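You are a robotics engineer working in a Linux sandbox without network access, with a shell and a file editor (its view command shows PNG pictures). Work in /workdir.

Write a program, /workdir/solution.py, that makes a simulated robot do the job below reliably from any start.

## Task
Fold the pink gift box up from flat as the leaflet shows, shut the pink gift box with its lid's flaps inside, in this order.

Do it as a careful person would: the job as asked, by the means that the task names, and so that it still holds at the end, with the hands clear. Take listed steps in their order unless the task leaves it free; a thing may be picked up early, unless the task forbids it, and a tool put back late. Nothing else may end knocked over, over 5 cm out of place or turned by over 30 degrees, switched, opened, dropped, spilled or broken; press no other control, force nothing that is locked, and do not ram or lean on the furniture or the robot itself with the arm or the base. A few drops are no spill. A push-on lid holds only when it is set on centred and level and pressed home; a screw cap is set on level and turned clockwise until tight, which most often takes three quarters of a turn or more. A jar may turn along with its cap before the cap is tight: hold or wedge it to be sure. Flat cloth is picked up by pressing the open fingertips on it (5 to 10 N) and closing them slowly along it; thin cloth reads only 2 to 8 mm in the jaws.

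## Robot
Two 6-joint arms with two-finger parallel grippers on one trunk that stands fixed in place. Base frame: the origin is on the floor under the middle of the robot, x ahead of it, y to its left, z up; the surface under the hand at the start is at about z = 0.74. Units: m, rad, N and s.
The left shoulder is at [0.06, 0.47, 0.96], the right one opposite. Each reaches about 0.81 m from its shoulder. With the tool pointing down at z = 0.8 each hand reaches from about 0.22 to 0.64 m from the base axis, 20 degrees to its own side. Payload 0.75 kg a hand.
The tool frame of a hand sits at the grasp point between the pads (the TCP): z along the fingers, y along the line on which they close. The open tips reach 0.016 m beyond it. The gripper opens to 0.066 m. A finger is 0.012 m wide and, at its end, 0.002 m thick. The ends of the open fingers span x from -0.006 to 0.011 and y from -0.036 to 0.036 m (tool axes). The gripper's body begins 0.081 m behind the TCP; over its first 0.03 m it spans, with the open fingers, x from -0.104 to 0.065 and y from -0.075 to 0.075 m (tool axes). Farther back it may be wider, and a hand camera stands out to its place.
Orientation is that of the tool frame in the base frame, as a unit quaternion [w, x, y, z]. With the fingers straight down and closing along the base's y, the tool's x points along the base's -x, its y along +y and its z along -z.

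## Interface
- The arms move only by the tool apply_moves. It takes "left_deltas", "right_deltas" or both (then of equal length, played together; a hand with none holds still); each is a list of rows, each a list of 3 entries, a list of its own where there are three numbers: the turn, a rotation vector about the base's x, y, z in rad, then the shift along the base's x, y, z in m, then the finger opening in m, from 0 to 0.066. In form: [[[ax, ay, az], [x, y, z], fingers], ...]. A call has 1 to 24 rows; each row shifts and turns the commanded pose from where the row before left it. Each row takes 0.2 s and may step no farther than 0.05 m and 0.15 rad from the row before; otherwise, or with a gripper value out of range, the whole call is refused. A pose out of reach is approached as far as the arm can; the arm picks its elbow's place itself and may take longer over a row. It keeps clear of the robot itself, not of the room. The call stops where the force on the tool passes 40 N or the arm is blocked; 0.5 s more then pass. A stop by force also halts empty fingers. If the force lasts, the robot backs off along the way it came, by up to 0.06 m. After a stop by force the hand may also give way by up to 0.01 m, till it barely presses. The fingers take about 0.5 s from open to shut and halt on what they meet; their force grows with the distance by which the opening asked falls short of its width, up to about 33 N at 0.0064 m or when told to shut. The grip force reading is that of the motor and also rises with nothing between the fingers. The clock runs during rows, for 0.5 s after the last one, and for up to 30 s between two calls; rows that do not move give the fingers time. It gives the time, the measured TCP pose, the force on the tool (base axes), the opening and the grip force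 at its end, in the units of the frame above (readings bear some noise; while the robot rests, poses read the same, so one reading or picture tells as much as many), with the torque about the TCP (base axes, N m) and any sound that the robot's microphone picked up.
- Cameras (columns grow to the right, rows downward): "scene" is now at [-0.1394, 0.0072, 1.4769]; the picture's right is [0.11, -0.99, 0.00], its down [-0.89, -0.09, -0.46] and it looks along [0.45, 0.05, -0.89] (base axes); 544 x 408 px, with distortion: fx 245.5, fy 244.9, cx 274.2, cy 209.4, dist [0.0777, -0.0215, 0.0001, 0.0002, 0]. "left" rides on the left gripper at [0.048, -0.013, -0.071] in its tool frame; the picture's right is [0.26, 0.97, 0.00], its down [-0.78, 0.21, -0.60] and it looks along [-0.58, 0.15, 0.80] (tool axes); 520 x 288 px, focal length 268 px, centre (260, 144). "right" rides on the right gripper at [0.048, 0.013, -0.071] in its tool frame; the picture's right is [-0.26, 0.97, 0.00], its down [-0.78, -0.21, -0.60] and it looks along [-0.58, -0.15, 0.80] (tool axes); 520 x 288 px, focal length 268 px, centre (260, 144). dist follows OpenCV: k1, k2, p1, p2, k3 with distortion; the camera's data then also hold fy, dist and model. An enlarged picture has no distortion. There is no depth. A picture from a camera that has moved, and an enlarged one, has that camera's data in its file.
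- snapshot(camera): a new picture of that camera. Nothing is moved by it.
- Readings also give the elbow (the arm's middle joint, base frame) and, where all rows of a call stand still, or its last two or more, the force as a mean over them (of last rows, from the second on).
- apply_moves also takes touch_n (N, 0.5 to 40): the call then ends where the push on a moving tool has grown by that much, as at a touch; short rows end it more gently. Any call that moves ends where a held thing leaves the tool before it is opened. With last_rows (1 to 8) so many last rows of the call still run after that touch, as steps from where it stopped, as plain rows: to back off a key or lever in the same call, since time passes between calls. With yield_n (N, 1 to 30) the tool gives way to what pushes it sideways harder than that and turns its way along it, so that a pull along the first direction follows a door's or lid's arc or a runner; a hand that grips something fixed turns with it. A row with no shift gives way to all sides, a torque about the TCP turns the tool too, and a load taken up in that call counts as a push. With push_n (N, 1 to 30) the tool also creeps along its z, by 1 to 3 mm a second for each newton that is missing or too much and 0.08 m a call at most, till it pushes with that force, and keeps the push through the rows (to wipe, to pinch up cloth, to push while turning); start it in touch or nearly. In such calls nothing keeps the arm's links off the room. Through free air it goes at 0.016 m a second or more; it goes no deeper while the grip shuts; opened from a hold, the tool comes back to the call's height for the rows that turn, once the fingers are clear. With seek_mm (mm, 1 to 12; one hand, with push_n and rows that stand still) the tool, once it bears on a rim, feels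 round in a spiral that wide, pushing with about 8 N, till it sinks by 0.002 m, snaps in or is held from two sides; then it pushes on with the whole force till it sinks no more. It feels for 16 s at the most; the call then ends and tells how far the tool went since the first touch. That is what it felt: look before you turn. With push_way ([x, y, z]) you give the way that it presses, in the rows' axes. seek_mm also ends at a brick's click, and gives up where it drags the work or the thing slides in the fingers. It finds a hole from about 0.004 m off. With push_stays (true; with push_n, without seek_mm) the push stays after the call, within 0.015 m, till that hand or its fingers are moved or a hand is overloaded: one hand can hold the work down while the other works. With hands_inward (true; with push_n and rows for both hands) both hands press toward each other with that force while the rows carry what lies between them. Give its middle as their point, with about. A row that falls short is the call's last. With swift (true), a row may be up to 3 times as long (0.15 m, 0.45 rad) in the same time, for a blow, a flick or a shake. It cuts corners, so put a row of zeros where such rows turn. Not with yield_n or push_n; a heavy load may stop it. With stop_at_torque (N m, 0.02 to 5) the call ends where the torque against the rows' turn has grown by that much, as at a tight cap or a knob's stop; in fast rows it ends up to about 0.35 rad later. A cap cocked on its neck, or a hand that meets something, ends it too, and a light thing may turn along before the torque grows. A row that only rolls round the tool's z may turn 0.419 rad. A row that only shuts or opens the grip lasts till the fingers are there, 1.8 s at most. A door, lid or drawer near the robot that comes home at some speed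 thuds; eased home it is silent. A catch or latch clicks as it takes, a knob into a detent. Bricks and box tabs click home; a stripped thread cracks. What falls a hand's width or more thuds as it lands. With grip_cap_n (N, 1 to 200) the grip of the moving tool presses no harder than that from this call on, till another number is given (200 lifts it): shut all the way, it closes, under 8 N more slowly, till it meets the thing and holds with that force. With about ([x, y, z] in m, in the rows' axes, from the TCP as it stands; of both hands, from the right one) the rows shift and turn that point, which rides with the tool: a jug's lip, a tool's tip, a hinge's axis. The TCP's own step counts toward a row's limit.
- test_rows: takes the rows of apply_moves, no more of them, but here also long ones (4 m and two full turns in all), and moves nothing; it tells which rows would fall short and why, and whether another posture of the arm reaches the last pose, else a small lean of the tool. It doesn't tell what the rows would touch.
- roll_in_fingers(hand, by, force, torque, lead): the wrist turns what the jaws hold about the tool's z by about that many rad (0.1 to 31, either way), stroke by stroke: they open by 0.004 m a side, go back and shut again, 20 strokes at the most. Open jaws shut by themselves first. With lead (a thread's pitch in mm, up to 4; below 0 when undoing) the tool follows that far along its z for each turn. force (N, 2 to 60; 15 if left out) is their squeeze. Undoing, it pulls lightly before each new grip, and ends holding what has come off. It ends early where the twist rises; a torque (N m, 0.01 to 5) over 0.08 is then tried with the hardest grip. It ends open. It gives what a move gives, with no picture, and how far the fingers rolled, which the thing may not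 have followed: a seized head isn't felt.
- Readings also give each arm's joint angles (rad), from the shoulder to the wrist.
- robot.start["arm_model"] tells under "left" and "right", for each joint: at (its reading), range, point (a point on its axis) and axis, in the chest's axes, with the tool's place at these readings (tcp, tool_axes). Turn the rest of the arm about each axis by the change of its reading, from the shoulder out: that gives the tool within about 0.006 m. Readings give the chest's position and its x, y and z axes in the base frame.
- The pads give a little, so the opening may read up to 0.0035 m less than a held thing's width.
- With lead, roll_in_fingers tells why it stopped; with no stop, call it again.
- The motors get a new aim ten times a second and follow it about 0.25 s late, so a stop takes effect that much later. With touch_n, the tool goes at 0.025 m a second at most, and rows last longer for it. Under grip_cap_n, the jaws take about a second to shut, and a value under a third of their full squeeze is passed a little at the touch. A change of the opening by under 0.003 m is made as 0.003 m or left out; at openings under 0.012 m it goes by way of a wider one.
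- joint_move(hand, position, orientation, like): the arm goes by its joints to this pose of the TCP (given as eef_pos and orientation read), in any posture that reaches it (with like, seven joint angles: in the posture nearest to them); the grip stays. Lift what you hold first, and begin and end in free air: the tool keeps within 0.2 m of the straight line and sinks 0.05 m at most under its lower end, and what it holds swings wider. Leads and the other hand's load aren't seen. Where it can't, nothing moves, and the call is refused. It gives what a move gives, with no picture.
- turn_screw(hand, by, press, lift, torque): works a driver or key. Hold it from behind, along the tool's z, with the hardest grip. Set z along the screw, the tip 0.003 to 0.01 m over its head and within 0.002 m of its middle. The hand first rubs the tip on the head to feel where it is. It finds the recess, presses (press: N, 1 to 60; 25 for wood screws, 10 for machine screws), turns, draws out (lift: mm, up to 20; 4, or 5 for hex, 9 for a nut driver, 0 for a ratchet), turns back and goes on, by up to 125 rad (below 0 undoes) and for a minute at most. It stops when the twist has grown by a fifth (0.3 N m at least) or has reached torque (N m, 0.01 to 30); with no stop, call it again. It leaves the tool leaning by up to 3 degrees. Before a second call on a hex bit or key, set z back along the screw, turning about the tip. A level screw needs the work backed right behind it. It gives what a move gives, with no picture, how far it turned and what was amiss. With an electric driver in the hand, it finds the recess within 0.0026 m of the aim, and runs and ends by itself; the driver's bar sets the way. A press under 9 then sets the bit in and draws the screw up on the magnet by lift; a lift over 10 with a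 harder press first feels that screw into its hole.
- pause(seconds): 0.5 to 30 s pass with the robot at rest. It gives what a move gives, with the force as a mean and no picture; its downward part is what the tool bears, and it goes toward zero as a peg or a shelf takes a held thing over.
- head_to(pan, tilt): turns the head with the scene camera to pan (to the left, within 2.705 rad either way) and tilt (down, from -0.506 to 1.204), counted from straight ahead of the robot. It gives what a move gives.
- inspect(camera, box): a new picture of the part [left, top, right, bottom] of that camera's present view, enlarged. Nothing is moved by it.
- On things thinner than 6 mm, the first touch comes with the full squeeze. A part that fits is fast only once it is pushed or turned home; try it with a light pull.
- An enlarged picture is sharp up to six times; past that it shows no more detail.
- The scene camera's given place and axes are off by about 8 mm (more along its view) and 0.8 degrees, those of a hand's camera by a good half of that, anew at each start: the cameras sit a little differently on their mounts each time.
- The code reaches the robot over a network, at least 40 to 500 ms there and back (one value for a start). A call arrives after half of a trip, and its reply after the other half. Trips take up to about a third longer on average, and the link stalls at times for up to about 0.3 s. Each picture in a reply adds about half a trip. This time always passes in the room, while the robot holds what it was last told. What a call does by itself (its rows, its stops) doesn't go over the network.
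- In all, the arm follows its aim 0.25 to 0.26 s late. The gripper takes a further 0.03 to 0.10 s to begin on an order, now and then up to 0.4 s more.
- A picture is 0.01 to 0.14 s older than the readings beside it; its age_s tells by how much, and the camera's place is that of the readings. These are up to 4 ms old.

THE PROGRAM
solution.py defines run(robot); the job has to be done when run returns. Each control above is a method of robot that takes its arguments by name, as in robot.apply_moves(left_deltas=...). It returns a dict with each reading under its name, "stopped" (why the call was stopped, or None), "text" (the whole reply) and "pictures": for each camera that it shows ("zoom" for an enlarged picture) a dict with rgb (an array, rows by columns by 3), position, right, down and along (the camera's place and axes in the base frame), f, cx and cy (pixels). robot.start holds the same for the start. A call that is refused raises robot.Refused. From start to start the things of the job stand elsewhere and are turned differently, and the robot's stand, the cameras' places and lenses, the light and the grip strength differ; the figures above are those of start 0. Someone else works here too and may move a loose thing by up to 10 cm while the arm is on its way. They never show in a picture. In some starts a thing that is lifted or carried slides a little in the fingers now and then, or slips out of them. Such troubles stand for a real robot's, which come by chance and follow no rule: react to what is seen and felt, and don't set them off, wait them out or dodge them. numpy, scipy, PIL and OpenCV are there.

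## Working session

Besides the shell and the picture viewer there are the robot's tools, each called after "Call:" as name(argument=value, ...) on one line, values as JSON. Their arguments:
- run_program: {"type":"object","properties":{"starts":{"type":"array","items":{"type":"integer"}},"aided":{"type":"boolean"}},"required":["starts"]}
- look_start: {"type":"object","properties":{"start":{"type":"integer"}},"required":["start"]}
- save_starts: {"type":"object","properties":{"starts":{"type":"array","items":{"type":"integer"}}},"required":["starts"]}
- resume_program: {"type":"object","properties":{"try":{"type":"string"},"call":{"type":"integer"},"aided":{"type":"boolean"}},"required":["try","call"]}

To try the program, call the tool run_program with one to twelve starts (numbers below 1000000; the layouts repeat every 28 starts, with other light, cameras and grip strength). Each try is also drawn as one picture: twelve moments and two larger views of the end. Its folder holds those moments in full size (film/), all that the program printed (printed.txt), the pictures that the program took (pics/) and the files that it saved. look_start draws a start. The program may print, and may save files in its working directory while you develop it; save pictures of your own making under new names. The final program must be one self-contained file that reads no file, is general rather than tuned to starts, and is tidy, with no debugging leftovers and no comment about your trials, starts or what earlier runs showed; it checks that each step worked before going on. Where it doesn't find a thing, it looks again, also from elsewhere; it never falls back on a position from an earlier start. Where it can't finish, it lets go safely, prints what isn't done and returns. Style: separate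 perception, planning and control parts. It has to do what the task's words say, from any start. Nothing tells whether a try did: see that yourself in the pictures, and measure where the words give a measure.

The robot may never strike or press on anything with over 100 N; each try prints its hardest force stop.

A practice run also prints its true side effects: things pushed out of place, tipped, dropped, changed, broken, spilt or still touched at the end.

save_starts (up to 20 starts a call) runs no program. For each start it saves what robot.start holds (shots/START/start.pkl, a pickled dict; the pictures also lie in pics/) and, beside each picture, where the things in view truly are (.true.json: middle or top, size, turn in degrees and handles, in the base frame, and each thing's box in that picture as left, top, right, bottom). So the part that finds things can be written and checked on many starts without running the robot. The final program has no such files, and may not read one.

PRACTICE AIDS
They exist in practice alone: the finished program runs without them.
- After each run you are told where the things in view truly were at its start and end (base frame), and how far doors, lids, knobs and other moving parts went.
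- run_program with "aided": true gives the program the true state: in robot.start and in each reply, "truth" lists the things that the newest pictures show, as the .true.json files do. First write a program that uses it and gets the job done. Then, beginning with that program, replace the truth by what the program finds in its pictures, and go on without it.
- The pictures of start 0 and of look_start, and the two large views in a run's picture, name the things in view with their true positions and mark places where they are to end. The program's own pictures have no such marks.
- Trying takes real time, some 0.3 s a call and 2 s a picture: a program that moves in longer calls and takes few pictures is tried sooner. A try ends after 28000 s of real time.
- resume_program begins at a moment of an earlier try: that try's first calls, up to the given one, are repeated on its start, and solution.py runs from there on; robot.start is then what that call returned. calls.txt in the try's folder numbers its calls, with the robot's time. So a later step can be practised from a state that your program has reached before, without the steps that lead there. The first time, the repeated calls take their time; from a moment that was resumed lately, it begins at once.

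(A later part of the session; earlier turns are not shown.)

```bash
cd /workdir && dev/o | sed 's/[NF]BE=[0-9]*\((saw [0-9]*)\)\? \?//g; s/\(IW\|WT\)=[0-9]*\((saw [0-9]*)\)\? //g'
```

```text
#### runs/075_start13
471 == raising the back wall t=0
478   . shut_o 347 -96 -3 NS=89 NFE=90 FW=89 NW=99 FFE=90 FS=91 FW=100 flap=63 L[-97 21 17]e[-6 1 -3]w2
480  track 377 77 0.3 tilt 1 ERR 3 0 -0.2
492   . shut_o 377 80 0 NS=89 NFE=90 FW=90 NW=99 FFE=90 FS=91 FW=100 flap=63 L[-29 -72 11]e[-4 2 -6]w8
493 !! stopped in row 22 (left hand): the force on the tool passed its limit at 41 N 
493 MISHAP a move was stopped in row 22 (left hand): the force on the tool passed its limit at 41 N raise_back:1561/go:1141/together:1792
494   . 383 162 0 NS=89 NFE=90 BW=13 FW=91 NW=99 FFE=90 FS=88 lid=55 FW=100 flap=63
503  seen 383 141 -0.9   NS=89 NFE=90 BW=-0(saw 6) FW=89 NW=99 FFE=90 FS=89 lid=23(saw 15) FW=100 flap=63
503 == raising the back wall t=865
509   . shut_o 382 142 -1 L[-93 20 18]e[-2 0 -1]w2
524   . shut_o 380 79 1 L[-27 -72 17]e[-2 1 -1]w8
525 !! stopped in row 22 (left hand): the force on the tool passed its limit at 40 N 
525 MISHAP a move was stopped in row 22 (left hand): the force on the tool passed its limit at 40 N raise_back:1561/go:1141/together:1792
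526   . 378 172 1 BW=15 lid=49
538  seen 379 153 0.0   IW=97(saw 90)
538 == raising the back wall t=930
544   . shut_o 377 153 0 L[-95 20 20]e[-3 -0 1]w2
559   . shut_o 381 78 1 L[-24 -72 16]e[ 1 1 -1]w8
560 !! stopped in row 22 (left hand): the force on the tool passed its limit at 40 N 
560 MISHAP a move was stopped in row 22 (left hand): the force on the tool passed its limit at 40 N raise_back:1561/go:1141/together:1792
561   . 381 150 1 BW=18 lid=52
573  seen 382 124 1.6   BW=3 IW=100(saw 90)
573 == raising the back wall t=992
579   . shut_o 385 124 2 L[-89 23 17]e[ 3 3 -2]w2
585  track 382 76 1.6 tilt 1 ERR 3 1 0.2
600   . shut_o 374 79 -2 L[-32 -71 15]e[-7 2 -3]w8
603   . raise_ 382 150 -1 BW=90 
605   . raise_ 374 74 -2 BW=39 L[-31 -76 17]e[-6 -2 -0]w8
613  seen 374 74 -1.9   BW=39 
613 == shutting the lid t=1066
619   . shut_o 367 75 -3 F[-100 -32  19]e[-9 3 -1]w2
637   . swing_ 412 28 2 BW=61 lid=29 L[ 3 109 63]e[ 3 3 -4]w66 F[ -1 -56 48]e[1 1 5]w0
639   . swing_ 412 27 2 BW=86 lid=36 L[ 2 68 55]e[ 2 1 -3]w66 F[ -1 -57 48]e[0 1 5]w0
641   . swing_ 412 27 2 BW=91 lid=64 L[ 7 54 49]e[7 1 1]w66 F[ -1 -55 47]e[1 3 4]w0
643   . swing_ 412 27 2 BW=91 lid=64 L[ 7 53 49]e[7 1 1]w66 F[ -1 -55 47]e[0 3 4]w0
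649  seen 412 27 1.3   BW=90 lid=64
655   . tuck_f 414 26 1 lid=67 L[ 7 55 51]e[6 2 2]w66 F[ 0 -55 91]e[ 0 1 -0]w44
657   . tuck_f 413 24 0 lid=68 flap=95 L[ 7 50 53]e[ 7 -3 5]w66 F[ -2 -48 89]e[-2 3 -0]w37
659   . tuck_f 411 21 -1 BW=84 lid=70 flap=125 L[ 7 50 54]e[ 6 -3 6]w66 F[ -5 -38 90]e[-5 8 3]w28
662   . home_i 409 21 -3 BW=84 lid=70 flap=124 L[ 4 52 54]e[ 6 -4 6]w66 F[ -6 -36 89]e[-6 8 3]w29
664   . home_i 407 19 -3 BW=84 lid=70 flap=123 L[ 3 50 54]e[ 4 -6 6]w66 F[ -9 -40 87]e[-9 11 2]w29
666   . home_i 405 18 -3 BW=85 lid=70 flap=123 L[ 1 48 54]e[ 3 -7 6]w66 F[-10 -42 87]e[-10 12  3]w29
668   . home_i 406 17 -2 BW=86 lid=84 flap=129 L[ 2 48 55]e[ 3 -8 7]w66 F[ -9 -47 56]e[-9 14 2]w26
670   . home_i 406 16 -2 BW=86 lid=83 flap=129 L[ 1 47 55]e[ 2 -9 7]w66 F[ -9 -48 56]e[-9 15 1]w26
673   . tuck_f 408 18 -2 BW=87 lid=89 flap=90 L[-1 53 48]e[ 1 -3 -0]w66 F[ -8 -58 53]e[-8 12 3]w52
676   . home_i 408 15 -2 lid=92 flap=88 F[ -7 -63 44]e[-7 7 3]w52
678   . home_i 408 10 -2 lid=93 flap=87 F[ -8 -69 42]e[-8 7 3]w52
680   . press_ 408 10 -2 BW=87 lid=92 flap=87 F[ -3 -63 65]e[-3 7 4]w52
685  seen 408 10 -1.9   BW=87 lid=92 flap=87
685 == end t=1198
685 UNDONE None
685 end t=1198
```

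```bash
cd /workdir; wc -l src/*.py; cat src/e_job.py
```

```text
  207 src/a_geometry.py
  387 src/b_vision.py
  251 src/c_planning.py
  165 src/d_control.py
  694 src/e_job.py
 1704 total


# ======================================================================== handling the box

class Bench:
    """What is known of the box, and the looks and moves that all steps are made of.

    Poses and forces are given in the box's axes, hands as LID or FRONT.
    """

    def __init__(self, robot):
        self.eyes, self.motion = Eyes(robot), Motion(robot)
        self.arms = {LID: self.motion.arms[LEFT], FRONT: self.motion.arms[RIGHT]}
        self.place, self.folds, self.last_read = Frame((400, 0, TABLE_Z)), FLAT, FLAT
        self.doubtful, self.edge = [], None

    # ---- looking

    def find_blank(self):
        for pan, aside in ((0, 330), (0, 420), (20, 420), (-20, 420)):
            self.motion.swing({arm: Pose(np.array([370, SIDE[hand] * aside, TABLE_Z + 200]), DOWN, OPEN)
                               for hand, arm in self.motion.arms.items()})
            self.eyes.turn_head(pan)
            try:
                rough = find_blank(self.eyes.scene(np.array([440, 600 * sin(pan), TABLE_Z]), 480))
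            except Mishap:
                continue
            if rough.share > 0.45:
                return rough.place
        raise Mishap('the flat box is not in sight')

    def calibrate(self):
        """Find the blank, and learn from views of it where the hands and cameras truly are."""
        self.place = self.find_blank()
        before = fit_blank(self.eyes.box(self.place, FLAT), self.place, (12, 8, 5, 3, 3))
        shots = {hand: [] for hand in HANDS}
        for hand, arm in self.motion.arms.items():
            aside = arm.aim
            for pose in calibration_poses(hand):
                self.motion.swing({arm: pose})
                shots[hand].append((self.eyes.hand(arm), arm.motors))
            self.motion.swing({arm: aside})
        scene = self.eyes.box(self.place, FLAT)
        if sighting([scene], [before.place], FLAT).share < 0.8 * before.share:
            raise Mishap('the box has been moved')
        true = calibrate(scene, shots, self.place)
        if true.share < 0.6:
            raise Mishap('the views of the box do not agree')
        scene.camera = scene.camera @ true.head
        self.edge = table_edge(scene, true.place.origin[2])
        self.place, self.eyes.head, self.eyes.mounts = true.place, true.head, true.mounts
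        for hand, arm in self.motion.arms.items():
            arm.set_offsets(true.offsets[hand])
            self.arms[SIDE[hand] * self.place.handedness] = arm

    def track(self):
        """Follow the box with the head's camera; gives the view in which it was found."""
        view = self.eyes.box(self.place, self.folds)
        seen = locate(view, self.place, self.folds)
        if seen.share < 0.5:
            wide = self.eyes.box(self.place, self.folds, margin=190)
            other = self.eyes.box(locate(wide, self.place, self.folds, anywhere=True).place, self.folds)
            seen, view = max((seen, view), (locate(other, self.place, self.folds, anywhere=True), other),
                             key=lambda option: option[0].share)
        if seen.share < 0.25:
            raise Mishap('the box is not in sight')
        self.place = seen.place
        return view

    def make_sure_of_place(self):
        before = self.place
        self.track()
        if max(length(self.place(EY * y) - before(EY * y)) for y in (-100, 200)) > 20:
            raise Mishap('the box has moved')

    def read_creases(self, hands):
        """Read the creases, whether they have gone where they should or have stayed where they were."""
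        views = [self.track()] + [self.eyes.hand(self.arms[hand]) for hand in hands]
        seen = max((read_creases(views, locate(views[0], self.place, folds).place, folds, self.doubtful)
                    for folds in (self.folds, self.last_read)), key=lambda seen: seen.matched * (1 - 0.4 / seen.share))
        if seen.share < 0.35:
            raise Mishap('the box does not look as it should')
        self.place, self.folds, self.last_read = seen.place, seen.folds, seen.folds

    def survey(self, pan=None):
        """With both hands clear and their cameras on the box, read its place and its creases."""
        shape = Shape(self.folds)
        names = self.doubtful or ['base']
        focus = shape.points[np.isin([panel.name for panel in PANELS], names)[MARK_PANEL]].mean(0)[1]
        if pan is not None:
            self.eyes.turn_head(pan)
            focus += 4 * pan
        self.stand_back(focus, *self.arms)
        self.read_creases(self.arms)
        self.doubtful = []

    def lookout(self, hand, focus):
        """A pose beside the box from which the hand's camera sees it round this Y."""
        side = SIDE[self.arms[hand].hand]
        y = side * np.clip(side * self.place(EY * focus)[1] + 220, 160, 360)
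        pose = Pose(np.array([380, y, self.place.origin[2] + max(self.ceiling(), 150)]), lean(-90 * side, 10), OPEN)
        return pose.carried(self.place.inverse())

    def assume(self, changes):
        self.folds = {**self.folds, **changes}

    def expect(self, changes):
        """Note what these creases should now be at, and that they have to be read again."""
        self.assume(changes)
        self.doubtful = [name for name in self.folds if name in changes or name in self.doubtful]

    # ---- moving

    def ceiling(self):
        return Shape(self.folds).points[:, 2].max() + 28

    def aim(self, hand):
        return self.arms[hand].aim.carried(self.place.inverse())

    def pose(self, hand):
        return self.arms[hand].pose.carried(self.place.inverse())

    def choose(self, hand, options, plan):
        return first_in_reach(self.arms[hand], self.place, options, plan)

    def together(self, paths, **options):
        self.motion.follow({self.arms[hand]: [pose.carried(self.place) for pose in path]
                            for hand, path in paths.items()}, **options)

    def go(self, hand, *poses, **options):
        self.together({hand: poses or [self.aim(hand)]}, **options)

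    def push(self, hand, force):
        """From the next move on, the hand bears on what it touches with this force."""
        self.arms[hand].push = self.place.axes @ force

    def home_in(self, hand, pose, beyond=ZERO, **options):
        """Go to a pose and, while the loaded hand comes to rest off it, aim farther beyond it; gives how far."""
        for _ in range(4):
            self.go(hand, pose.shifted(beyond), dwell=2, **options)
            miss = (pose.tip - self.pose(hand).tip) * [0, 1, 1]
            if length(miss / [1, 3, 1.5]) < 1:
                break
            beyond = np.clip(beyond + 0.8 * miss, -12, 12)
        return self.aim(hand).tip - pose.tip

    def travel(self, goals):
        """Through free air, above the box, to a pose for each hand."""
        ceiling = self.ceiling()

        def clear(pose):
            return pose.raised(max(ceiling - pose.tip[2], 0))

        low = {hand: [clear(self.aim(hand))] for hand in goals if self.aim(hand).tip[2] < ceiling - 8}
        if low:
            self.together(low, free=True)
        self.motion.swing({self.arms[hand]: clear(pose).carried(self.place) for hand, pose in goals.items()})

    def come(self, hand, pose, above=12):
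        """Down to a pose from above, after a last look at where the box is."""
        self.travel({hand: pose.raised(50)})
        self.make_sure_of_place()
        self.go(hand, pose.raised(above), free=True, dwell=1)
        self.go(hand, pose, step=8)

    def pressing_pose(self, hand, x, y, flank=None, motions=()):
        def plan(axes):
            pose = resting_on(np.array([x, y, CARD]), axes)
            return [pose.raised(70), pose] + [pose.carried(motion) for motion in motions]

        return plan(self.choose(hand, leans(-90 * hand, 25, flank), plan))[1]

    def hold_down(self, hand, pose, force=13):
        self.come(hand, pose, above=15)
        self.push(hand, -UP * force)
        self.go(hand)

    def ease_off(self, *hands):
        for hand in hands:
            self.push(hand, ZERO)
        self.together({hand: [self.pose(hand).raised(18), self.pose(hand).raised(65)] for hand in hands}, free=True)

    def stand_back(self, focus, *hands, within=25):
        goals = {hand: self.lookout(hand, focus) for hand in hands}
        goals = {hand: pose for hand, pose in goals.items() if length(pose.tip - self.aim(hand).tip) > within}
        if goals:
            self.travel(goals)

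    def shut_on_card(self, hand, *poses):
        self.go(hand, *poses, dwell=3)
        if not EMPTY < self.arms[hand].width < 12:
            raise Mishap('the fingers missed the card')
        self.arms[hand].holding = True

    def let_go(self, hand, opening=36):
        self.arms[hand].holding = False
        pose = self.aim(hand).opened(opening)
        self.go(hand, pose, dwell=2)
        self.go(hand, pose.shifted(-pose.axes[:, 2] * 30), pose.shifted(-pose.axes[:, 2] * 30).raised(25), free=True)

    def grip_from_above(self, hand, crease, angle, radius=18):
        """Take a panel that stands about upright; closing the jaws straightens it."""
        grip = crease.grip(90, radius=radius)
        aside = crease.out * 0.7 * crease.width * cos(angle)
        self.come(hand, grip.opened(50).shifted(aside), above=crease.width - radius + 10)
        self.shut_on_card(hand, grip.opened(25).shifted(aside / 2), grip)

    def retreat(self):
        """Let go of everything and draw both hands back along their fingers."""
        for hand, arm in self.arms.items():
            arm.holding = arm.firm = False
            self.push(hand, ZERO)
        for hand, arm in self.arms.items():
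            pose = self.pose(hand).opened(max(arm.opening, 30 * (arm.width > EMPTY)))
            if pose.tip[2] < self.ceiling():
                with suppress(Mishap):
                    self.go(hand, pose, dwell=2)
                    self.go(hand, pose.shifted(-pose.axes[:, 2] * 50), step=20, free=True)

    # ---- bringing the box to where a step is done

    def station(self, inward, y, leeway=45):
        """The box square to the table, its middle so far in from the edge; by leeway farther, if that is close."""
        side, x = self.place.handedness, self.edge + inward + np.clip(310 - self.edge, 0, leeway)
        return Frame((x, side * y, self.place.origin[2]), np.diag([1, side, 1]))

    def is_at(self, goal, slack=1.0):
        off = goal.inverse() @ self.place
        return max(abs(off.origin[0]) / 4, abs(off.origin[1]) / 12, abs(off.yaw) / 2.5) < slack

    def bring(self, *station, slack=1.5):
        goal = self.station(*station)
        for _ in range(3):
            if self.is_at(goal, slack):
                return
            if self.folds['near side'] > 55:
                self.carry(goal)
            else:
                self.drag(goal)
            self.track()
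        if not self.is_at(goal, 2 * slack):
            raise Mishap('the box could not be brought into place')

    def steer(self, hands, goal, lift, **options):
        """Move the hands, and the box with them, until the camera sees it at the goal."""
        for _ in range(4):
            motion = self.place.inverse() @ goal
            self.together({hand: [self.aim(hand).raised(lift), self.aim(hand).carried(motion).raised(lift),
                                  self.aim(hand).carried(motion)] for hand in hands}, swing=4, dwell=1, **options)
            self.place = goal
            self.track()
            if self.is_at(goal):
                break

    def drag(self, goal):
        """Slide the flat card under the fingertips of both hands."""
        poses = {}
        for hand, y in ((LID, 170), (FRONT, -50)):
            x = np.clip(self.edge + 50 - self.place(EY * y)[0], -40, 60)
            poses[hand] = self.pressing_pose(hand, x, y, motions=[self.place.inverse() @ goal])
        self.travel({hand: pose.raised(50) for hand, pose in poses.items()})
        self.make_sure_of_place()
        self.together({hand: [pose.raised(15)] for hand, pose in poses.items()}, free=True, dwell=1)
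        self.together({hand: [pose] for hand, pose in poses.items()}, step=6)
        for hand in poses:
            self.push(hand, -UP * 10)
        self.steer(poses, goal, 0, step=12)
        self.together({hand: [self.pose(hand)] for hand in poses}, step=12)
        self.ease_off(*poses)

    def carry(self, goal):
        """Take the box by a side wall, clear of a raised lid, and set it down at the goal."""
        y, motion = -35 if self.folds['back wall'] > 25 else 20, self.place.inverse() @ goal
        hand = LID if y > 0 and (self.place(EY * y)[1] + goal(EY * y)[1]) * goal.handedness > 0 else FRONT
        options = [option for flank, which in FLANKS.items() if self.folds[which + ' side'] > 55
                   for option in side_crease(flank, y, hand).slants()]
        crease = self.choose(hand, options, lambda option: [
            option.grip(90).raised(55), option.grip(90), option.grip(90).carried(motion),
            option.grip(90).carried(motion).raised(55)])
        self.stand_back(-hand * 100, -hand, within=80)
        self.grip_from_above(hand, crease, self.folds[crease.name])
        self.steer([hand], goal, 3, step=20, free=True)
        self.let_go(hand)
        self.stand_back(0, hand)


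# ======================================================================== the steps of the job

class Pair(namedtuple('Pair', 'crease middle apart at_edge inside')):
    """A near and a far panel, and the two places for the box at which they are folded."""

    def spot(self, flank):
        """The near panel is folded by the hand at the front, the far one by that at the lid's end."""
        return self.crease(flank, self.middle + flank * self.apart, flank)


SIDES = Pair(side_crease, 0, 50, (100, 5, 17), (70, 55))
WINGS = Pair(wing_crease, 203, 27, (88, -195, 17), (66, -160))
FRONT_STATION, FLAP_STATION, BACK_STATION, LID_STATION = (98, -42), (36, -90, 0), (62, 78), (98, 20)


class Job(Bench):
    """The leaflet's steps. Card springs back, so each panel is bent well past where it has to stay."""

    @property
    def locked(self):
        return self.motion.clicks >= 2

    def take(self, hand, crease, holder):
        """Get a panel into the jaws and upright; while it is scooped up, the other hand holds the card at holder."""
        start = self.folds[crease.name]
        self.expect({crease.name: start})
        if start > 58:
            self.grip_from_above(hand, crease, start)
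        else:
            beside, rising, closing = scoop_way(crease, max(start, 0))
            self.hold_down(-hand, self.pressing_pose(-hand, *holder, flank=NEAR if crease.out[0] > 0 else FAR))
            self.come(hand, beside)
            self.go(hand, rising[0].shifted(crease.out), step=6)
            self.push(hand, -crease.out * 4)
< truncated lines 328-387 >
... self.bring(70, 48 * end, slack=3)
        name = f'{FLANKS[flank]} {ENDS[end]} ear'
        start = self.folds[name]
        angles = np.linspace(start, 155, 9)
        flip = self.choose(end, (-1, 1), lambda option: [ear_grip(flank, end, start, option).raised(50)] + [
            ear_grip(flank, end, angle, option) for angle in angles])
        grip = ear_grip(flank, end, start, flip)
        top = unfold(self.folds)[name]((flank * 124, end * (EAR_Y + 34), MID))
        aside = (top - grip.tip) * [1, 1, 0]
        self.hold_down(-end, self.pressing_pose(-end, 0, -end * 145))
        self.expect({name: start})
        self.come(end, grip.opened(50).shifted(aside), above=32)
        self.shut_on_card(end, grip.opened(25).shifted(aside / 2), grip)
        self.go(end, *[ear_grip(flank, end, angle, flip).raised(4) for angle in angles], swing=7.5, dwell=8)
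        self.go(end, *[ear_grip(flank, end, angle, flip).raised(2) for angle in (130, 105, 85)], swing=8)
        self.expect({name: 84})
        self.let_go(end, 30)
        self.ease_off(-end)

    def hold_side(self, flank, y):
        """Hold a side wall upright with the hand at the lid's end; gives that grip."""
        side = self.choose(LID, side_crease(flank, y, LID)._replace(slant=30).slants(),
                           lambda option: [option.grip(90).raised(65), option.grip(90)])
        self.grip_from_above(LID, side, self.folds[side.name])
        self.assume({side.name: 90})
        return side.grip(90)

    def raise_front(self):
        """Tip the box up by its near side, get the fingers under the front panels and bend them up."""
        self.bring(*FRONT_STATION, slack=3)
        crease, bend = front_crease(-15), self.folds['wall top'] + self.folds['inner wall']
        grip = self.hold_side(NEAR, 20)

        def lifted(height):
            return grip.shifted((2 * HALF_X - np.sqrt(4 * HALF_X ** 2 - height ** 2), 0, height))

        self.come(FRONT, crease.inner_finger((110, 14), -52))
        self.expect({'front wall': 46, 'wall top': self.folds['wall top']})
        self.go(LID, lifted(32), lifted(65), step=20)
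        self.go(FRONT, crease.inner_finger((73, 14), -52), step=15)
        self.together({FRONT: [crease.inner_finger((71, 29), -52), crease.inner_finger((66, 41), -50)],
                       LID: [lifted(39), lifted(0)]}, step=12)
        way = [front_push(crease, wall, bend, -50 + (wall - 45) / 3, 0) for wall in (45, 60, 75, 90)]
        self.push(LID, -EY * 2 - UP * 5)
        self.go(FRONT, *way, step=15, dwell=5)
        self.push(LID, ZERO)
        self.go(FRONT, *way[-2::-1], crease.inner_finger((90, 50), -50), step=20, free=True)
        self.let_go(LID)

    def bend_front_over(self, rising, over):
        """Push the front wall up against a side that is held upright, and bend its top over the ears."""
        self.hold_side(NEAR, 33)
        self.push(LID, -UP * 10)
        self.come(FRONT, rising[0].shifted(-EY * 25))
        self.expect({'front wall': 90, 'wall top': 70, 'inner wall': 12})
        self.push(LID, -EY * 3 - UP * 10)
        self.push(FRONT, EY * 1.5)
        self.go(FRONT, *rising, step=12)
        self.push(FRONT, EY * 2 - UP * 3)
        self.go(FRONT, *over[:-1], step=8)
        self.push(LID, ZERO)
        self.push(FRONT, -EY * 2 - UP * 3)
        self.go(FRONT, over[-1], dwell=2)
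        self.assume({'far side': 85, 'near front ear': 90, 'far front ear': 90})
        self.let_go(LID)

    def squeeze_front(self, crease):
        """Rock the doubled wall in the jaws till it closes, and keep it shut with a light grip."""
        def pinch(tilt, up=14, opening=0.0):
            self.go(FRONT, Pose(crease.at((-3.4, up)), crease.axes(tilt), opening), swing=2.5, dwell=2)

        self.push(FRONT, ZERO)
        pinch(-4, 11)
        for tilt in (-16, 6) * 3:
            if self.arms[FRONT].width < 10:
                break
            pinch(tilt)
        pinch(0)
        if self.arms[FRONT].width > 10.5:
            raise Mishap('the front wall does not close')
        pinch(0, opening=7.5)

    def roll_front(self):
        """Roll the inner wall down over the ears and squeeze it to the front wall.

        The ear of a side that leans out is pushed askew by the wall's top; righting that side frees it.
        """
        self.bring(*FRONT_STATION, slack=3)
        crease, bend = front_crease(12), self.folds['wall top'] + self.folds['inner wall']
        rising, over, down = front_way(crease, self.folds['front wall'], bend)
        self.bend_front_over(rising, over)
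        grip = self.hold_side(FAR, 33)
        self.push(LID, -EX * 2)
        self.go(LID, grip.carried(Frame.about(EX * HALF_X, -EY, 5)), dwell=2)
        self.track()
        self.assume({'wall top': 77, 'inner wall': 103})
        inward = EY * 4 * (bend > SPRUNG)
        self.push(LID, -inward)
        self.push(FRONT, inward - UP * 6)
        for pose in down:
            self.go(FRONT, pose, step=4, swing=2.5, lag=1, dwell=1)
        self.push(LID, ZERO)
        self.push(FRONT, -UP * 3)
        self.go(FRONT, roll_over(crease, 26, 15, -9, 0), roll_over(crease, 18, 11, -4, 0), step=3, swing=2.5, lag=1, dwell=1)
        self.squeeze_front(crease)
        self.let_go(LID)
        self.press_tabs()
        self.let_go(FRONT, 30)

    def wall_top(self, x, roll):
        return resting_on(np.array([x, -HALF_Y + 8, WALL + CARD]), lean(90, 50, roll), overlap=12)

    def press_tabs(self):
        """Come round the hand that holds the front wall, and press on its top till both tabs have clicked home."""
        aside = Pose(np.array([-105, 40, 100]), lean(-25, 45, 90), 0.0)
        self.travel({LID: aside})
        for inward in (6, 2.5, 9.5):
            self.hold_down(LID, aside._replace(tip=np.array([-75, inward - HALF_Y, WALL + 7])))
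            for force in (20, 26):
                if not self.locked:
                    self.push(LID, -UP * force)
                    self.go(LID, dwell=3)
            self.ease_off(LID)
            if self.locked:
                self.assume({'wall top': 90, 'inner wall': 90})
                break
        self.travel({LID: aside})

    def flatten_wing(self, flank):
        """Clamp a wing down on the lid, so that it stays past upright and will clear the side wall."""
        self.bring(*WINGS.inside, slack=3)
        hand, angles = flank, np.linspace(75, 175, 12)
        crease = self.choose(hand, wing_crease(flank, WINGS.middle, hand).slants(),
                             lambda option: [option.clamp(72).raised(50), *map(option.clamp, angles)])
        ready = finger_at(crease.at((-42, MID)), crease.clamp(72).axes, OPEN, -crease.out)
        self.expect({crease.name: self.folds[crease.name]})
        self.come(hand, ready, above=25)
        self.arms[hand].firm = True
        self.push(hand, -UP * 18)
        self.go(hand, ready, dwell=1)
        self.go(hand, *map(crease.clamp, angles), lag=1, swing=4, dwell=8)
        self.push(hand, -UP * 6)
        self.go(hand, *[crease.clamp(angle).raised(1) for angle in np.linspace(angles[-1], 88, 8)], lag=2, swing=8)
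        self.arms[hand].firm = False
        self.push(hand, ZERO)
        self.go(hand, ready.shifted(crease.out * 3).raised(8), step=10, lag=2)
        self.go(hand, ready.raised(55), free=True)
        self.expect({crease.name: 96})

    def fold_flap(self):
        """The flap keeps much of its spring: that is what holds the lid shut."""
        self.bring(*FLAP_STATION)
        crease = self.best_slant(LID, FLAP_CREASE, range(-20, 1, 5))
        self.take(LID, crease, (20, 165))
        self.stand_back(150, FRONT)
        self.bend(LID, crease, 120)

    def raise_back(self):
        """Tip the tray over onto its back wall and set it down again.

        Its hinge is kept on the table and drawn along, or else the lid's crease would give instead.
        """
        self.bring(*BACK_STATION, slack=3)
        crease = front_crease(-25, -EAR_Y)
        grip = crease.grip(90, radius=16)
        way = [grip.carried(Frame.about(np.array([0, HALF_Y, MID]), -EX, angle))
               .shifted((0, -angle / 5, -min(angle / 2, 9) * cos(angle))) for angle in np.linspace(0, 94, 10)]
        self.stand_back(-150, FRONT)
        self.grip_from_above(LID, crease, 90, radius=16)
        self.expect({'back wall': 36, 'lid': self.folds['lid']})
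        self.push(LID, -UP * 2)
        self.go(LID, *way[1:], step=25, dwell=15)
        self.push(LID, ZERO)
        self.go(LID, *[pose.raised(5) for pose in way[-2:0:-1]], grip, step=30)
        self.let_go(LID, 40)

    def swing_lid_over(self):
        """From behind, push the back wall upright and bend the lid over until its flap hangs above the front wall."""
        end = lid_point(self.folds['back wall'], self.folds['back wall'] + self.folds['lid'], LID_LENGTH)
        low = min(end[2] - 20, 95)
        self.hold_down(FRONT, self.wall_top(0, 180))
        self.travel({LID: under_lid(270, low)})
        self.make_sure_of_place()
        self.go(LID, under_lid(265, low), free=True, dwell=1)
        self.expect({'back wall': 90, 'lid': 66, 'flap': self.folds['flap']})
        self.go(LID, *[under_lid(y, z) for y, z in ((205, low), (170, 115), (125, 115), (95, 98))], step=15)
        self.push(LID, -EY * 2)
        self.go(LID, under_lid(78, 90), lid_prop(70), step=6)
        self.push(LID, -EY * 3)
        self.push(FRONT, EY * 2 - UP * 13)
        self.go(LID, lid_prop(50), lid_prop(39), swing=3, dwell=1)
        self.push(LID, ZERO)
        self.push(FRONT, -UP * 13)
        self.go(LID)
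        self.push(FRONT, ZERO)
        pose = self.pose(FRONT)
        self.go(FRONT, pose.shifted((0, -5, 8)), pose.shifted((0, -65, 15)), free=True)
        self.stand_back(0, FRONT)
        self.read_creases([FRONT])

    def tuck_flap(self):
        """Pinch the flap past square, lower it inside the front wall, and draw the finger out over that wall."""
        wall, flap = self.folds['back wall'], self.folds['flap']
        slope = wall + self.folds['lid']
        if not 140 < slope < 170:
            raise Mishap('the lid does not stand over the box')
        self.come(FRONT, flap_pinch(wall, slope, flap - 22, 38), above=15)
        slope = max(slope, 156)
        self.go(FRONT, flap_pinch(wall, slope, flap, 29), lag=1, step=8)
        for angle, force in ((85, 2), (110, 3.5)):
            self.push(LID, -EY * force)
            self.push(FRONT, (EY - 0.6 * UP) * force)
            self.go(FRONT, flap_pinch(wall, slope, (angle + flap) / 2), flap_pinch(wall, slope, angle),
                    lag=1, swing=3.5, dwell=1)
            flap = angle
        self.assume({'back wall': SHUT_WALL, 'lid': slope - SHUT_WALL, 'flap': flap})
        self.track()
        beyond = self.home_in(FRONT, flap_pinch(SHUT_WALL, slope, flap))
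        beyond = self.home_in(FRONT, flap_pinch(SHUT_WALL, 170, flap, 23), beyond, step=5)
        self.push(LID, -EY * 2)
        self.push(FRONT, EY - UP * 3)
        self.go(FRONT, lid_press(173.5, 20, 25).shifted(beyond / 2), lid_press(175.5, 10, 36), lid_press(177),
                lag=1, swing=4, dwell=1)
        self.push(LID, ZERO)
        pose = self.pose(LID)
        self.go(LID, pose.shifted((0, 15, 15)), pose.shifted((0, 60, 80)), free=True)

    def press_lid(self):
        """Press the lid flush, and leave it straight upward in case it follows."""
        self.expect({'back wall': SHUT_WALL, 'lid': 180 - SHUT_WALL, 'flap': SHUT_WALL})
        self.push(FRONT, -UP * 3)
        self.home_in(FRONT, lid_press(181), step=4)
        self.push(FRONT, ZERO)
        self.go(FRONT, lid_press(181).raised(20), step=4)
        self.go(FRONT, lid_press(181).raised(120), free=True)

    def shut_lid(self):
        self.bring(*LID_STATION, slack=3)
        if self.folds['back wall'] + self.folds['lid'] < 169:
            self.swing_lid_over()
            self.tuck_flap()
        else:
            self.come(FRONT, lid_press(168))
        self.press_lid()

    def next_step(self):
        """What is to be done next, by the state of the box: its name, method and arguments."""
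        folds = self.folds
        if self.edge is None:
            return 'finding the box', self.calibrate, ()
        if folds['front wall'] < 70:
            self.motion.clicks = 0
        if not self.locked:
            if folds['far side'] < 17:
                return 'raising the sides', self.start_pair, (SIDES,)
            for flank, which in FLANKS.items():
                if folds[which + ' side'] < 62:
                    return f'raising the {which} side', self.fold_up, (SIDES, flank)
            for end in (LID, FRONT):
                for flank in (FAR, NEAR):
                    name = f'{FLANKS[flank]} {ENDS[end]} ear'
                    if folds[name] < 66:
                        return 'turning in the ' + name, self.fold_ear, (flank, end)
            if folds['front wall'] < 30:
                return 'raising the front wall', self.raise_front, ()
            return 'rolling the front wall in', self.roll_front, ()
        if folds['back wall'] < 25:
            if folds['far wing'] < 17:
                return 'raising the wings', self.start_pair, (WINGS,)
            for flank, which in FLANKS.items():
                if folds[which + ' wing'] < 60:
                    return f'raising the {which} wing', self.fold_up, (WINGS, flank)
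            for flank, which in FLANKS.items():
                if folds[which + ' wing'] < 88:
                    return f'setting the {which} wing', self.flatten_wing, (flank,)
            if folds['flap'] < 50:
                return "raising the lid's flap", self.fold_flap, ()
            return 'raising the back wall', self.raise_back, ()
        if folds['back wall'] + folds['lid'] < 177.5:
            return 'shutting the lid', self.shut_lid, ()
        return None

    def attempt(self, name, method, arguments):
        try:
            method(*arguments)
        except Mishap as mishap:
            print(f'While {name}: {mishap}.')
            self.retreat()
            return False
        return True

    def check(self):
        """Read the state of the box; where that fails, look again from elsewhere."""
        return any(self.attempt('looking at the box', self.survey, (pan,)) for pan in (None, 15, -15, 0))

    def work(self):
        """Do one step after another, each a few times at most; gives the name of the one that is left undone."""
        tries = Counter()
        while (step := self.next_step()) is not None:
            name = step[0]
            tries[name] += 1
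            if tries[name] > 4:
                return name
            self.attempt(*step)
            if self.edge is not None and not self.check():
                return name
        return None


def run(robot):
    undone = Job(robot).work()
    if undone:
        print(f'Not done: {undone}, and all that comes after it.')
    else:
        print('Done: the box is folded up and its lid is shut.')
```

```bash
cd /workdir; sed -n 322,392p src/e_job.py; cat src/d_control.py
```

```text
            self.go(hand, *rising, step=7)
            self.push(hand, -crease.out * 2)
            self.shut_on_card(hand, *closing)
            self.push(hand, ZERO)
            self.push(-hand, -UP * 13)
        self.go(hand, crease.grip(90))
        if start <= 58:
            self.ease_off(-hand)

    def bend(self, hand, crease, top):
        """Bend the gripped panel over, and let it go where it will come to rest."""
        rest = 0.65 * (top - 18.5)
        self.go(hand, *[crease.grip(angle).raised(2) for angle in np.linspace(90, top, 4)[1:]], dwell=8)
        self.go(hand, *[crease.grip(angle).raised(1) for angle in np.linspace(top, rest + 4, 4)[1:]])
        self.expect({crease.name: rest})
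        self.let_go(hand)

    def best_slant(self, hand, crease, slants=SLANTS, extra=lambda crease: []):
        """A way to work at a crease in which the arm can scoop the panel up and bend it."""
        start = np.clip(self.folds[crease.name], 0, 58)

        def plan(option):
            beside, rising, _ = scoop_way(option, start)
            return [beside, beside.raised(50), *rising[::3], *map(option.grip, (90, 105, 120, 135)), *extra(option)]

        while crease.rake > 8 and trunk_room(self.arms[hand], plan(crease)[0].carried(self.place)) < 4:
            crease = crease._replace(rake=crease.rake - 2)
        return self.choose(hand, crease.slants(slants), plan)

    def start_pair(self, pair):
        """Lift the near panel at the table's edge, crack the far crease by hoisting it, and fold the near one."""
        self.bring(*pair.at_edge)
        hand = FRONT
        near = self.best_slant(hand, pair.spot(NEAR), extra=lambda crease: hoist_way(crease, 56))
        far = pair.crease(FAR, pair.middle + 0.8 * pair.apart, -hand)
        self.take(hand, near, (15, pair.middle + 50))
        self.expect({near.name: 90})
        self.hold_down(-hand, self.pressing_pose(-hand, *far.at((0.6 * far.width, 0))[:2]), 12)
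        self.expect({'far wing': 10, far.name: 24})
        way = hoist_way(near, 56)
        self.go(hand, *way[1:], step=20, dwell=8)
        self.push(-hand, ZERO)
        pose = self.pose(-hand)
        self.go(-hand, pose.shifted((5, 0, 20)), pose.shifted((10, 30, 80)), free=True)
        self.stand_back(pair.middle, -hand)
        self.go(hand, *way[-2::-1], step=20)
        self.bend(hand, near, 135)

    def fold_up(self, pair, flank):
        hand, crease = flank, pair.spot(flank)
        flat = flank == NEAR and self.folds[crease.name] < 20
        self.bring(*(pair.at_edge if flank == NEAR else pair.inside), slack=1.5 if flat else 3)
        crease = self.best_slant(hand, crease)
        self.take(hand, crease, (-15 * flank, pair.middle - flank * 50))
        self.stand_back(pair.middle, -hand)
        self.bend(hand, crease, 135)

    def fold_ear(self, flank, end):
        self.bring(70, 48 * end, slack=3)
        name = f'{FLANKS[flank]} {ENDS[end]} ear'
        start = self.folds[name]
        angles = np.linspace(start, 155, 9)
        flip = self.choose(end, (-1, 1), lambda option: [ear_grip(flank, end, start, option).raised(50)] + [
            ear_grip(flank, end, angle, option) for angle in angles])
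        grip = ear_grip(flank, end, start, flip)
        top = unfold(self.folds)[name]((flank * 124, end * (EAR_Y + 34), MID))
        aside = (top - grip.tip) * [1, 1, 0]
        self.hold_down(-end, self.pressing_pose(-end, 0, -end * 145))
        self.expect({name: start})
        self.come(end, grip.opened(50).shifted(aside), above=32)
        self.shut_on_card(end, grip.opened(25).shifted(aside / 2), grip)


# ======================================================================== control

PLAY = np.array([0.17, 0.86, 0.40, 0, 0, 0])  # by which friction holds each joint back
STIFFNESS = np.array([1050, 5240, 4010, 1050, 1750, 350])  # N mm per degree
EMPTY = 0.7  # jaws that read less hold nothing


class Arm:
    """Turns true joint angles into the robot's rows, making up for the joints' offsets, sag and friction."""

    def __init__(self, hand, reply):
        self.hand, self.offsets, self.sag, self.opening = hand, np.zeros(6), np.zeros(6), OPEN
        self.firm = self.holding = False
        self.read(reply)
        self.start_from_rest()

    def read(self, reply):
        w, *xyz = reply[self.hand + '_orientation']
        tool = Frame(np.array(reply[self.hand + '_eef_pos']) * 1000, Rotation.from_quat([*xyz, w]).as_matrix())
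        joints = np.degrees(reply[self.hand + '_joint angles'])[[0, 1, 3, 4, 5, 6]]
        self.motors = joints_for(self.hand, tool, joints * np.where([1, 0, 0, 1, 0, 1], -SIDE[self.hand], 1))
        self.width = reply[self.hand + '_gripper_width'] * 1000

    def start_from_rest(self):
        """The robot now takes the measured pose for the commanded one."""
        self.command, self.goal = self.motors, self.motors + self.offsets
        self.way, self.push, self.pushing = np.zeros(6), ZERO, ZERO

    def set_offsets(self, offsets):
        self.goal, self.offsets = self.goal + offsets - self.offsets, offsets

    def pose_at(self, joints):
        tool = tool_frame(self.hand, joints)
        return Pose(tool(TIP), tool.axes, self.opening)

    @property
    def aim(self):
        return self.pose_at(self.goal)

    @property
    def pose(self):
        return self.pose_at(self.motors + self.offsets)

    def learn_sag(self):
        """Near a straight wrist the two rolls can't be told apart, so the forearm's is given little of it."""
        self.sag = self.motors - self.command + PLAY * self.way
        excess = self.sag[3] - np.clip(self.sag[3], -0.6, 0.6)
        self.sag += excess * np.array([0, 0, 0, -1, 0, cos(self.motors[4])])

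    def row(self, goal, opening):
        """The turn, shift and opening that lead on to these joint angles, pushing with self.push."""
        frames = arm_frames(self.hand, goal)
        torques = [np.cross(frames[-1](TIP) - frame.origin, self.push) @ frame.axes @ axis
                   for frame, (axis, _) in zip(frames, JOINTS)]
        wanted = goal - self.offsets - self.sag + torques / STIFFNESS
        gap = wanted - self.command + PLAY * self.way
        self.way = np.where(np.abs(gap) > 0.07, np.sign(gap), self.way) * (not self.firm)
        before, self.command = tool_frame(self.hand, self.command), wanted + PLAY * self.way
        after = tool_frame(self.hand, self.command)
        self.goal, self.opening, self.pushing = goal, float(np.clip(opening, 0, OPEN)), self.push
        return to_vector(after.axes @ before.axes.T), after.origin - before.origin, self.opening


def rows_between(start, end, step, swing):
    return max(1, int(np.ceil(max(length(end.tip - start.tip) / step,
                                  length(to_vector(end.axes @ start.axes.T)) / swing) - 1e-6)))


def part_way(start, end, share):
    return Pose(start.tip + (end.tip - start.tip) * share,
                from_vector(to_vector(end.axes @ start.axes.T) * share) @ start.axes, end.opening)


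def reach_for(hand, pose, near=None):
    """The joint angles for a pose, or for one a little nearer where the arm can't stretch so far."""
    inward = (SHOULDER[hand] - pose.tip) * [1, 1, 0]
    for short in range(13):
        joints = joints_for(hand, pose.shifted(inward / length(inward) * short).tool, near)
        if np.all(joints > LOWEST) and np.all(joints < HIGHEST):
            return joints
    raise Mishap('a pose is out of reach')


class Motion:
    """Moves the arms through poses given in the robot's base frame."""

    def __init__(self, robot):
        self.robot, self.clicks = robot, 0
        self.arms = {hand: Arm(hand, robot.start) for hand in HANDS}

    def follow(self, paths, step=35, swing=6.3, lag=0, **options):
        """Straight lines through each arm's poses, in step with each other; the jaws follow so many rows late."""
        count = max(map(len, paths.values()))
        paths = {arm: [arm.aim, *path] + [path[-1]] * (count - len(path)) for arm, path in paths.items()}
        tracks = {arm: [(arm.goal, arm.opening)] for arm in paths}
        for k in range(count):
            rows = max(rows_between(path[k], path[k + 1], step, swing) for path in paths.values())
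            for arm, path in paths.items():
                for row in range(1, rows + 1):
                    pose = part_way(path[k], path[k + 1], row / rows)
                    tracks[arm].append((reach_for(arm.hand, pose, tracks[arm][-1][0]), pose.opening))
        self.play({arm: [(track[min(k, len(track) - 1)][0], track[max(k - lag, 0)][1])
                         for k in range(1, len(track) + lag)] for arm, track in tracks.items()}, **options)

    def swing(self, goals):
        """By the joints to a pose for each arm, with the fingertips never lower than on the straight way."""
        ends = {arm: reach_for(arm.hand, pose) for arm, pose in goals.items()}
        rows = max(max(int(np.abs(ends[arm] - arm.goal).max() / 7), rows_between(arm.aim, pose, 35, 6.3))
                   for arm, pose in goals.items())
        tracks = {arm: [] for arm in goals}
        for arm, goal in goals.items():
            for share in np.linspace(0, 1, rows + 1)[1:]:
                joints = arm.goal + (ends[arm] - arm.goal) * share
                pose = arm.pose_at(joints)
                dip = max(part_way(arm.aim, goal, share).tip[2] - pose.tip[2], 0)
                tracks[arm].append((joints_for(arm.hand, pose.raised(dip).tool, joints), goal.opening))
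        self.play(tracks, dwell=1, free=True)

    def play(self, tracks, dwell=0, free=False):
        """Send tracks of joint angles and openings, then dwell for some rows. free: they end in free air."""
        moved, count = list(tracks), max(map(len, tracks.values()))
        for arm in self.arms.values():
            if arm not in tracks and np.any(arm.push != arm.pushing):
                tracks[arm] = [(arm.goal, arm.opening)] * count
        pending, stops = [{arm: track[min(k, count - 1)] for arm, track in tracks.items()}
                          for k in range(count + dwell)], 0
        while pending:
            done, stopped = self.send(pending[:18])
            pending, stops = pending[done:], stops + bool(stopped)
            if any(arm.holding and arm.width < EMPTY for arm in tracks):
                raise Mishap('the card slipped out of the fingers')
            if stopped and ('left the tool' not in stopped or stops > 6):
                raise Mishap('a move was ' + stopped.split(' (the readings')[0])
        if free:
            for arm in moved:
                arm.learn_sag()

    def send(self, steps):
        """Send steps as rows; gives how many of them were done, and why the robot stopped, if it did."""
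        rows, owners = {arm.hand + '_deltas': [] for arm in steps[0]}, []
        for k, step in enumerate(steps):
            jump = max(np.abs(goal - arm.goal).max() for arm, (goal, _) in step.items())
            moves = {arm.hand + '_deltas': arm.row(*target) for arm, target in step.items()}
            parts = 1 + int(max(max(length(spin) / 8.4, length(shift) / 49, jump / 11)
                                for spin, shift, _ in moves.values()))
            owners += [k] * parts
            for name, (spin, shift, opening) in moves.items():
                rows[name] += [[np.radians(spin / parts).tolist(), (shift / parts / 1000).tolist(), opening / 1000]] * parts
        for first in range(0, len(owners), 24):
            reply = self.robot.apply_moves(**{name: part[first:first + 24] for name, part in rows.items()})
            self.clicks += reply['text'].count('click')
            for arm in self.arms.values():
                arm.read(reply)
                if re.search(arm.hand + ' hand.*short by 0.0*[1-9]', reply['text']):
                    arm.command = arm.motors - arm.sag + PLAY * arm.way
            if reply['stopped']:
                for arm in steps[0]:
                    push = arm.push
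                    arm.start_from_rest()
                    arm.push = push
                row = re.search(r'stopped in row (\d+)', reply['text'])
                return owners[min(first + (int(row.group(1)) if row else 1), len(owners)) - 1], reply['stopped']
        return len(steps), None
```

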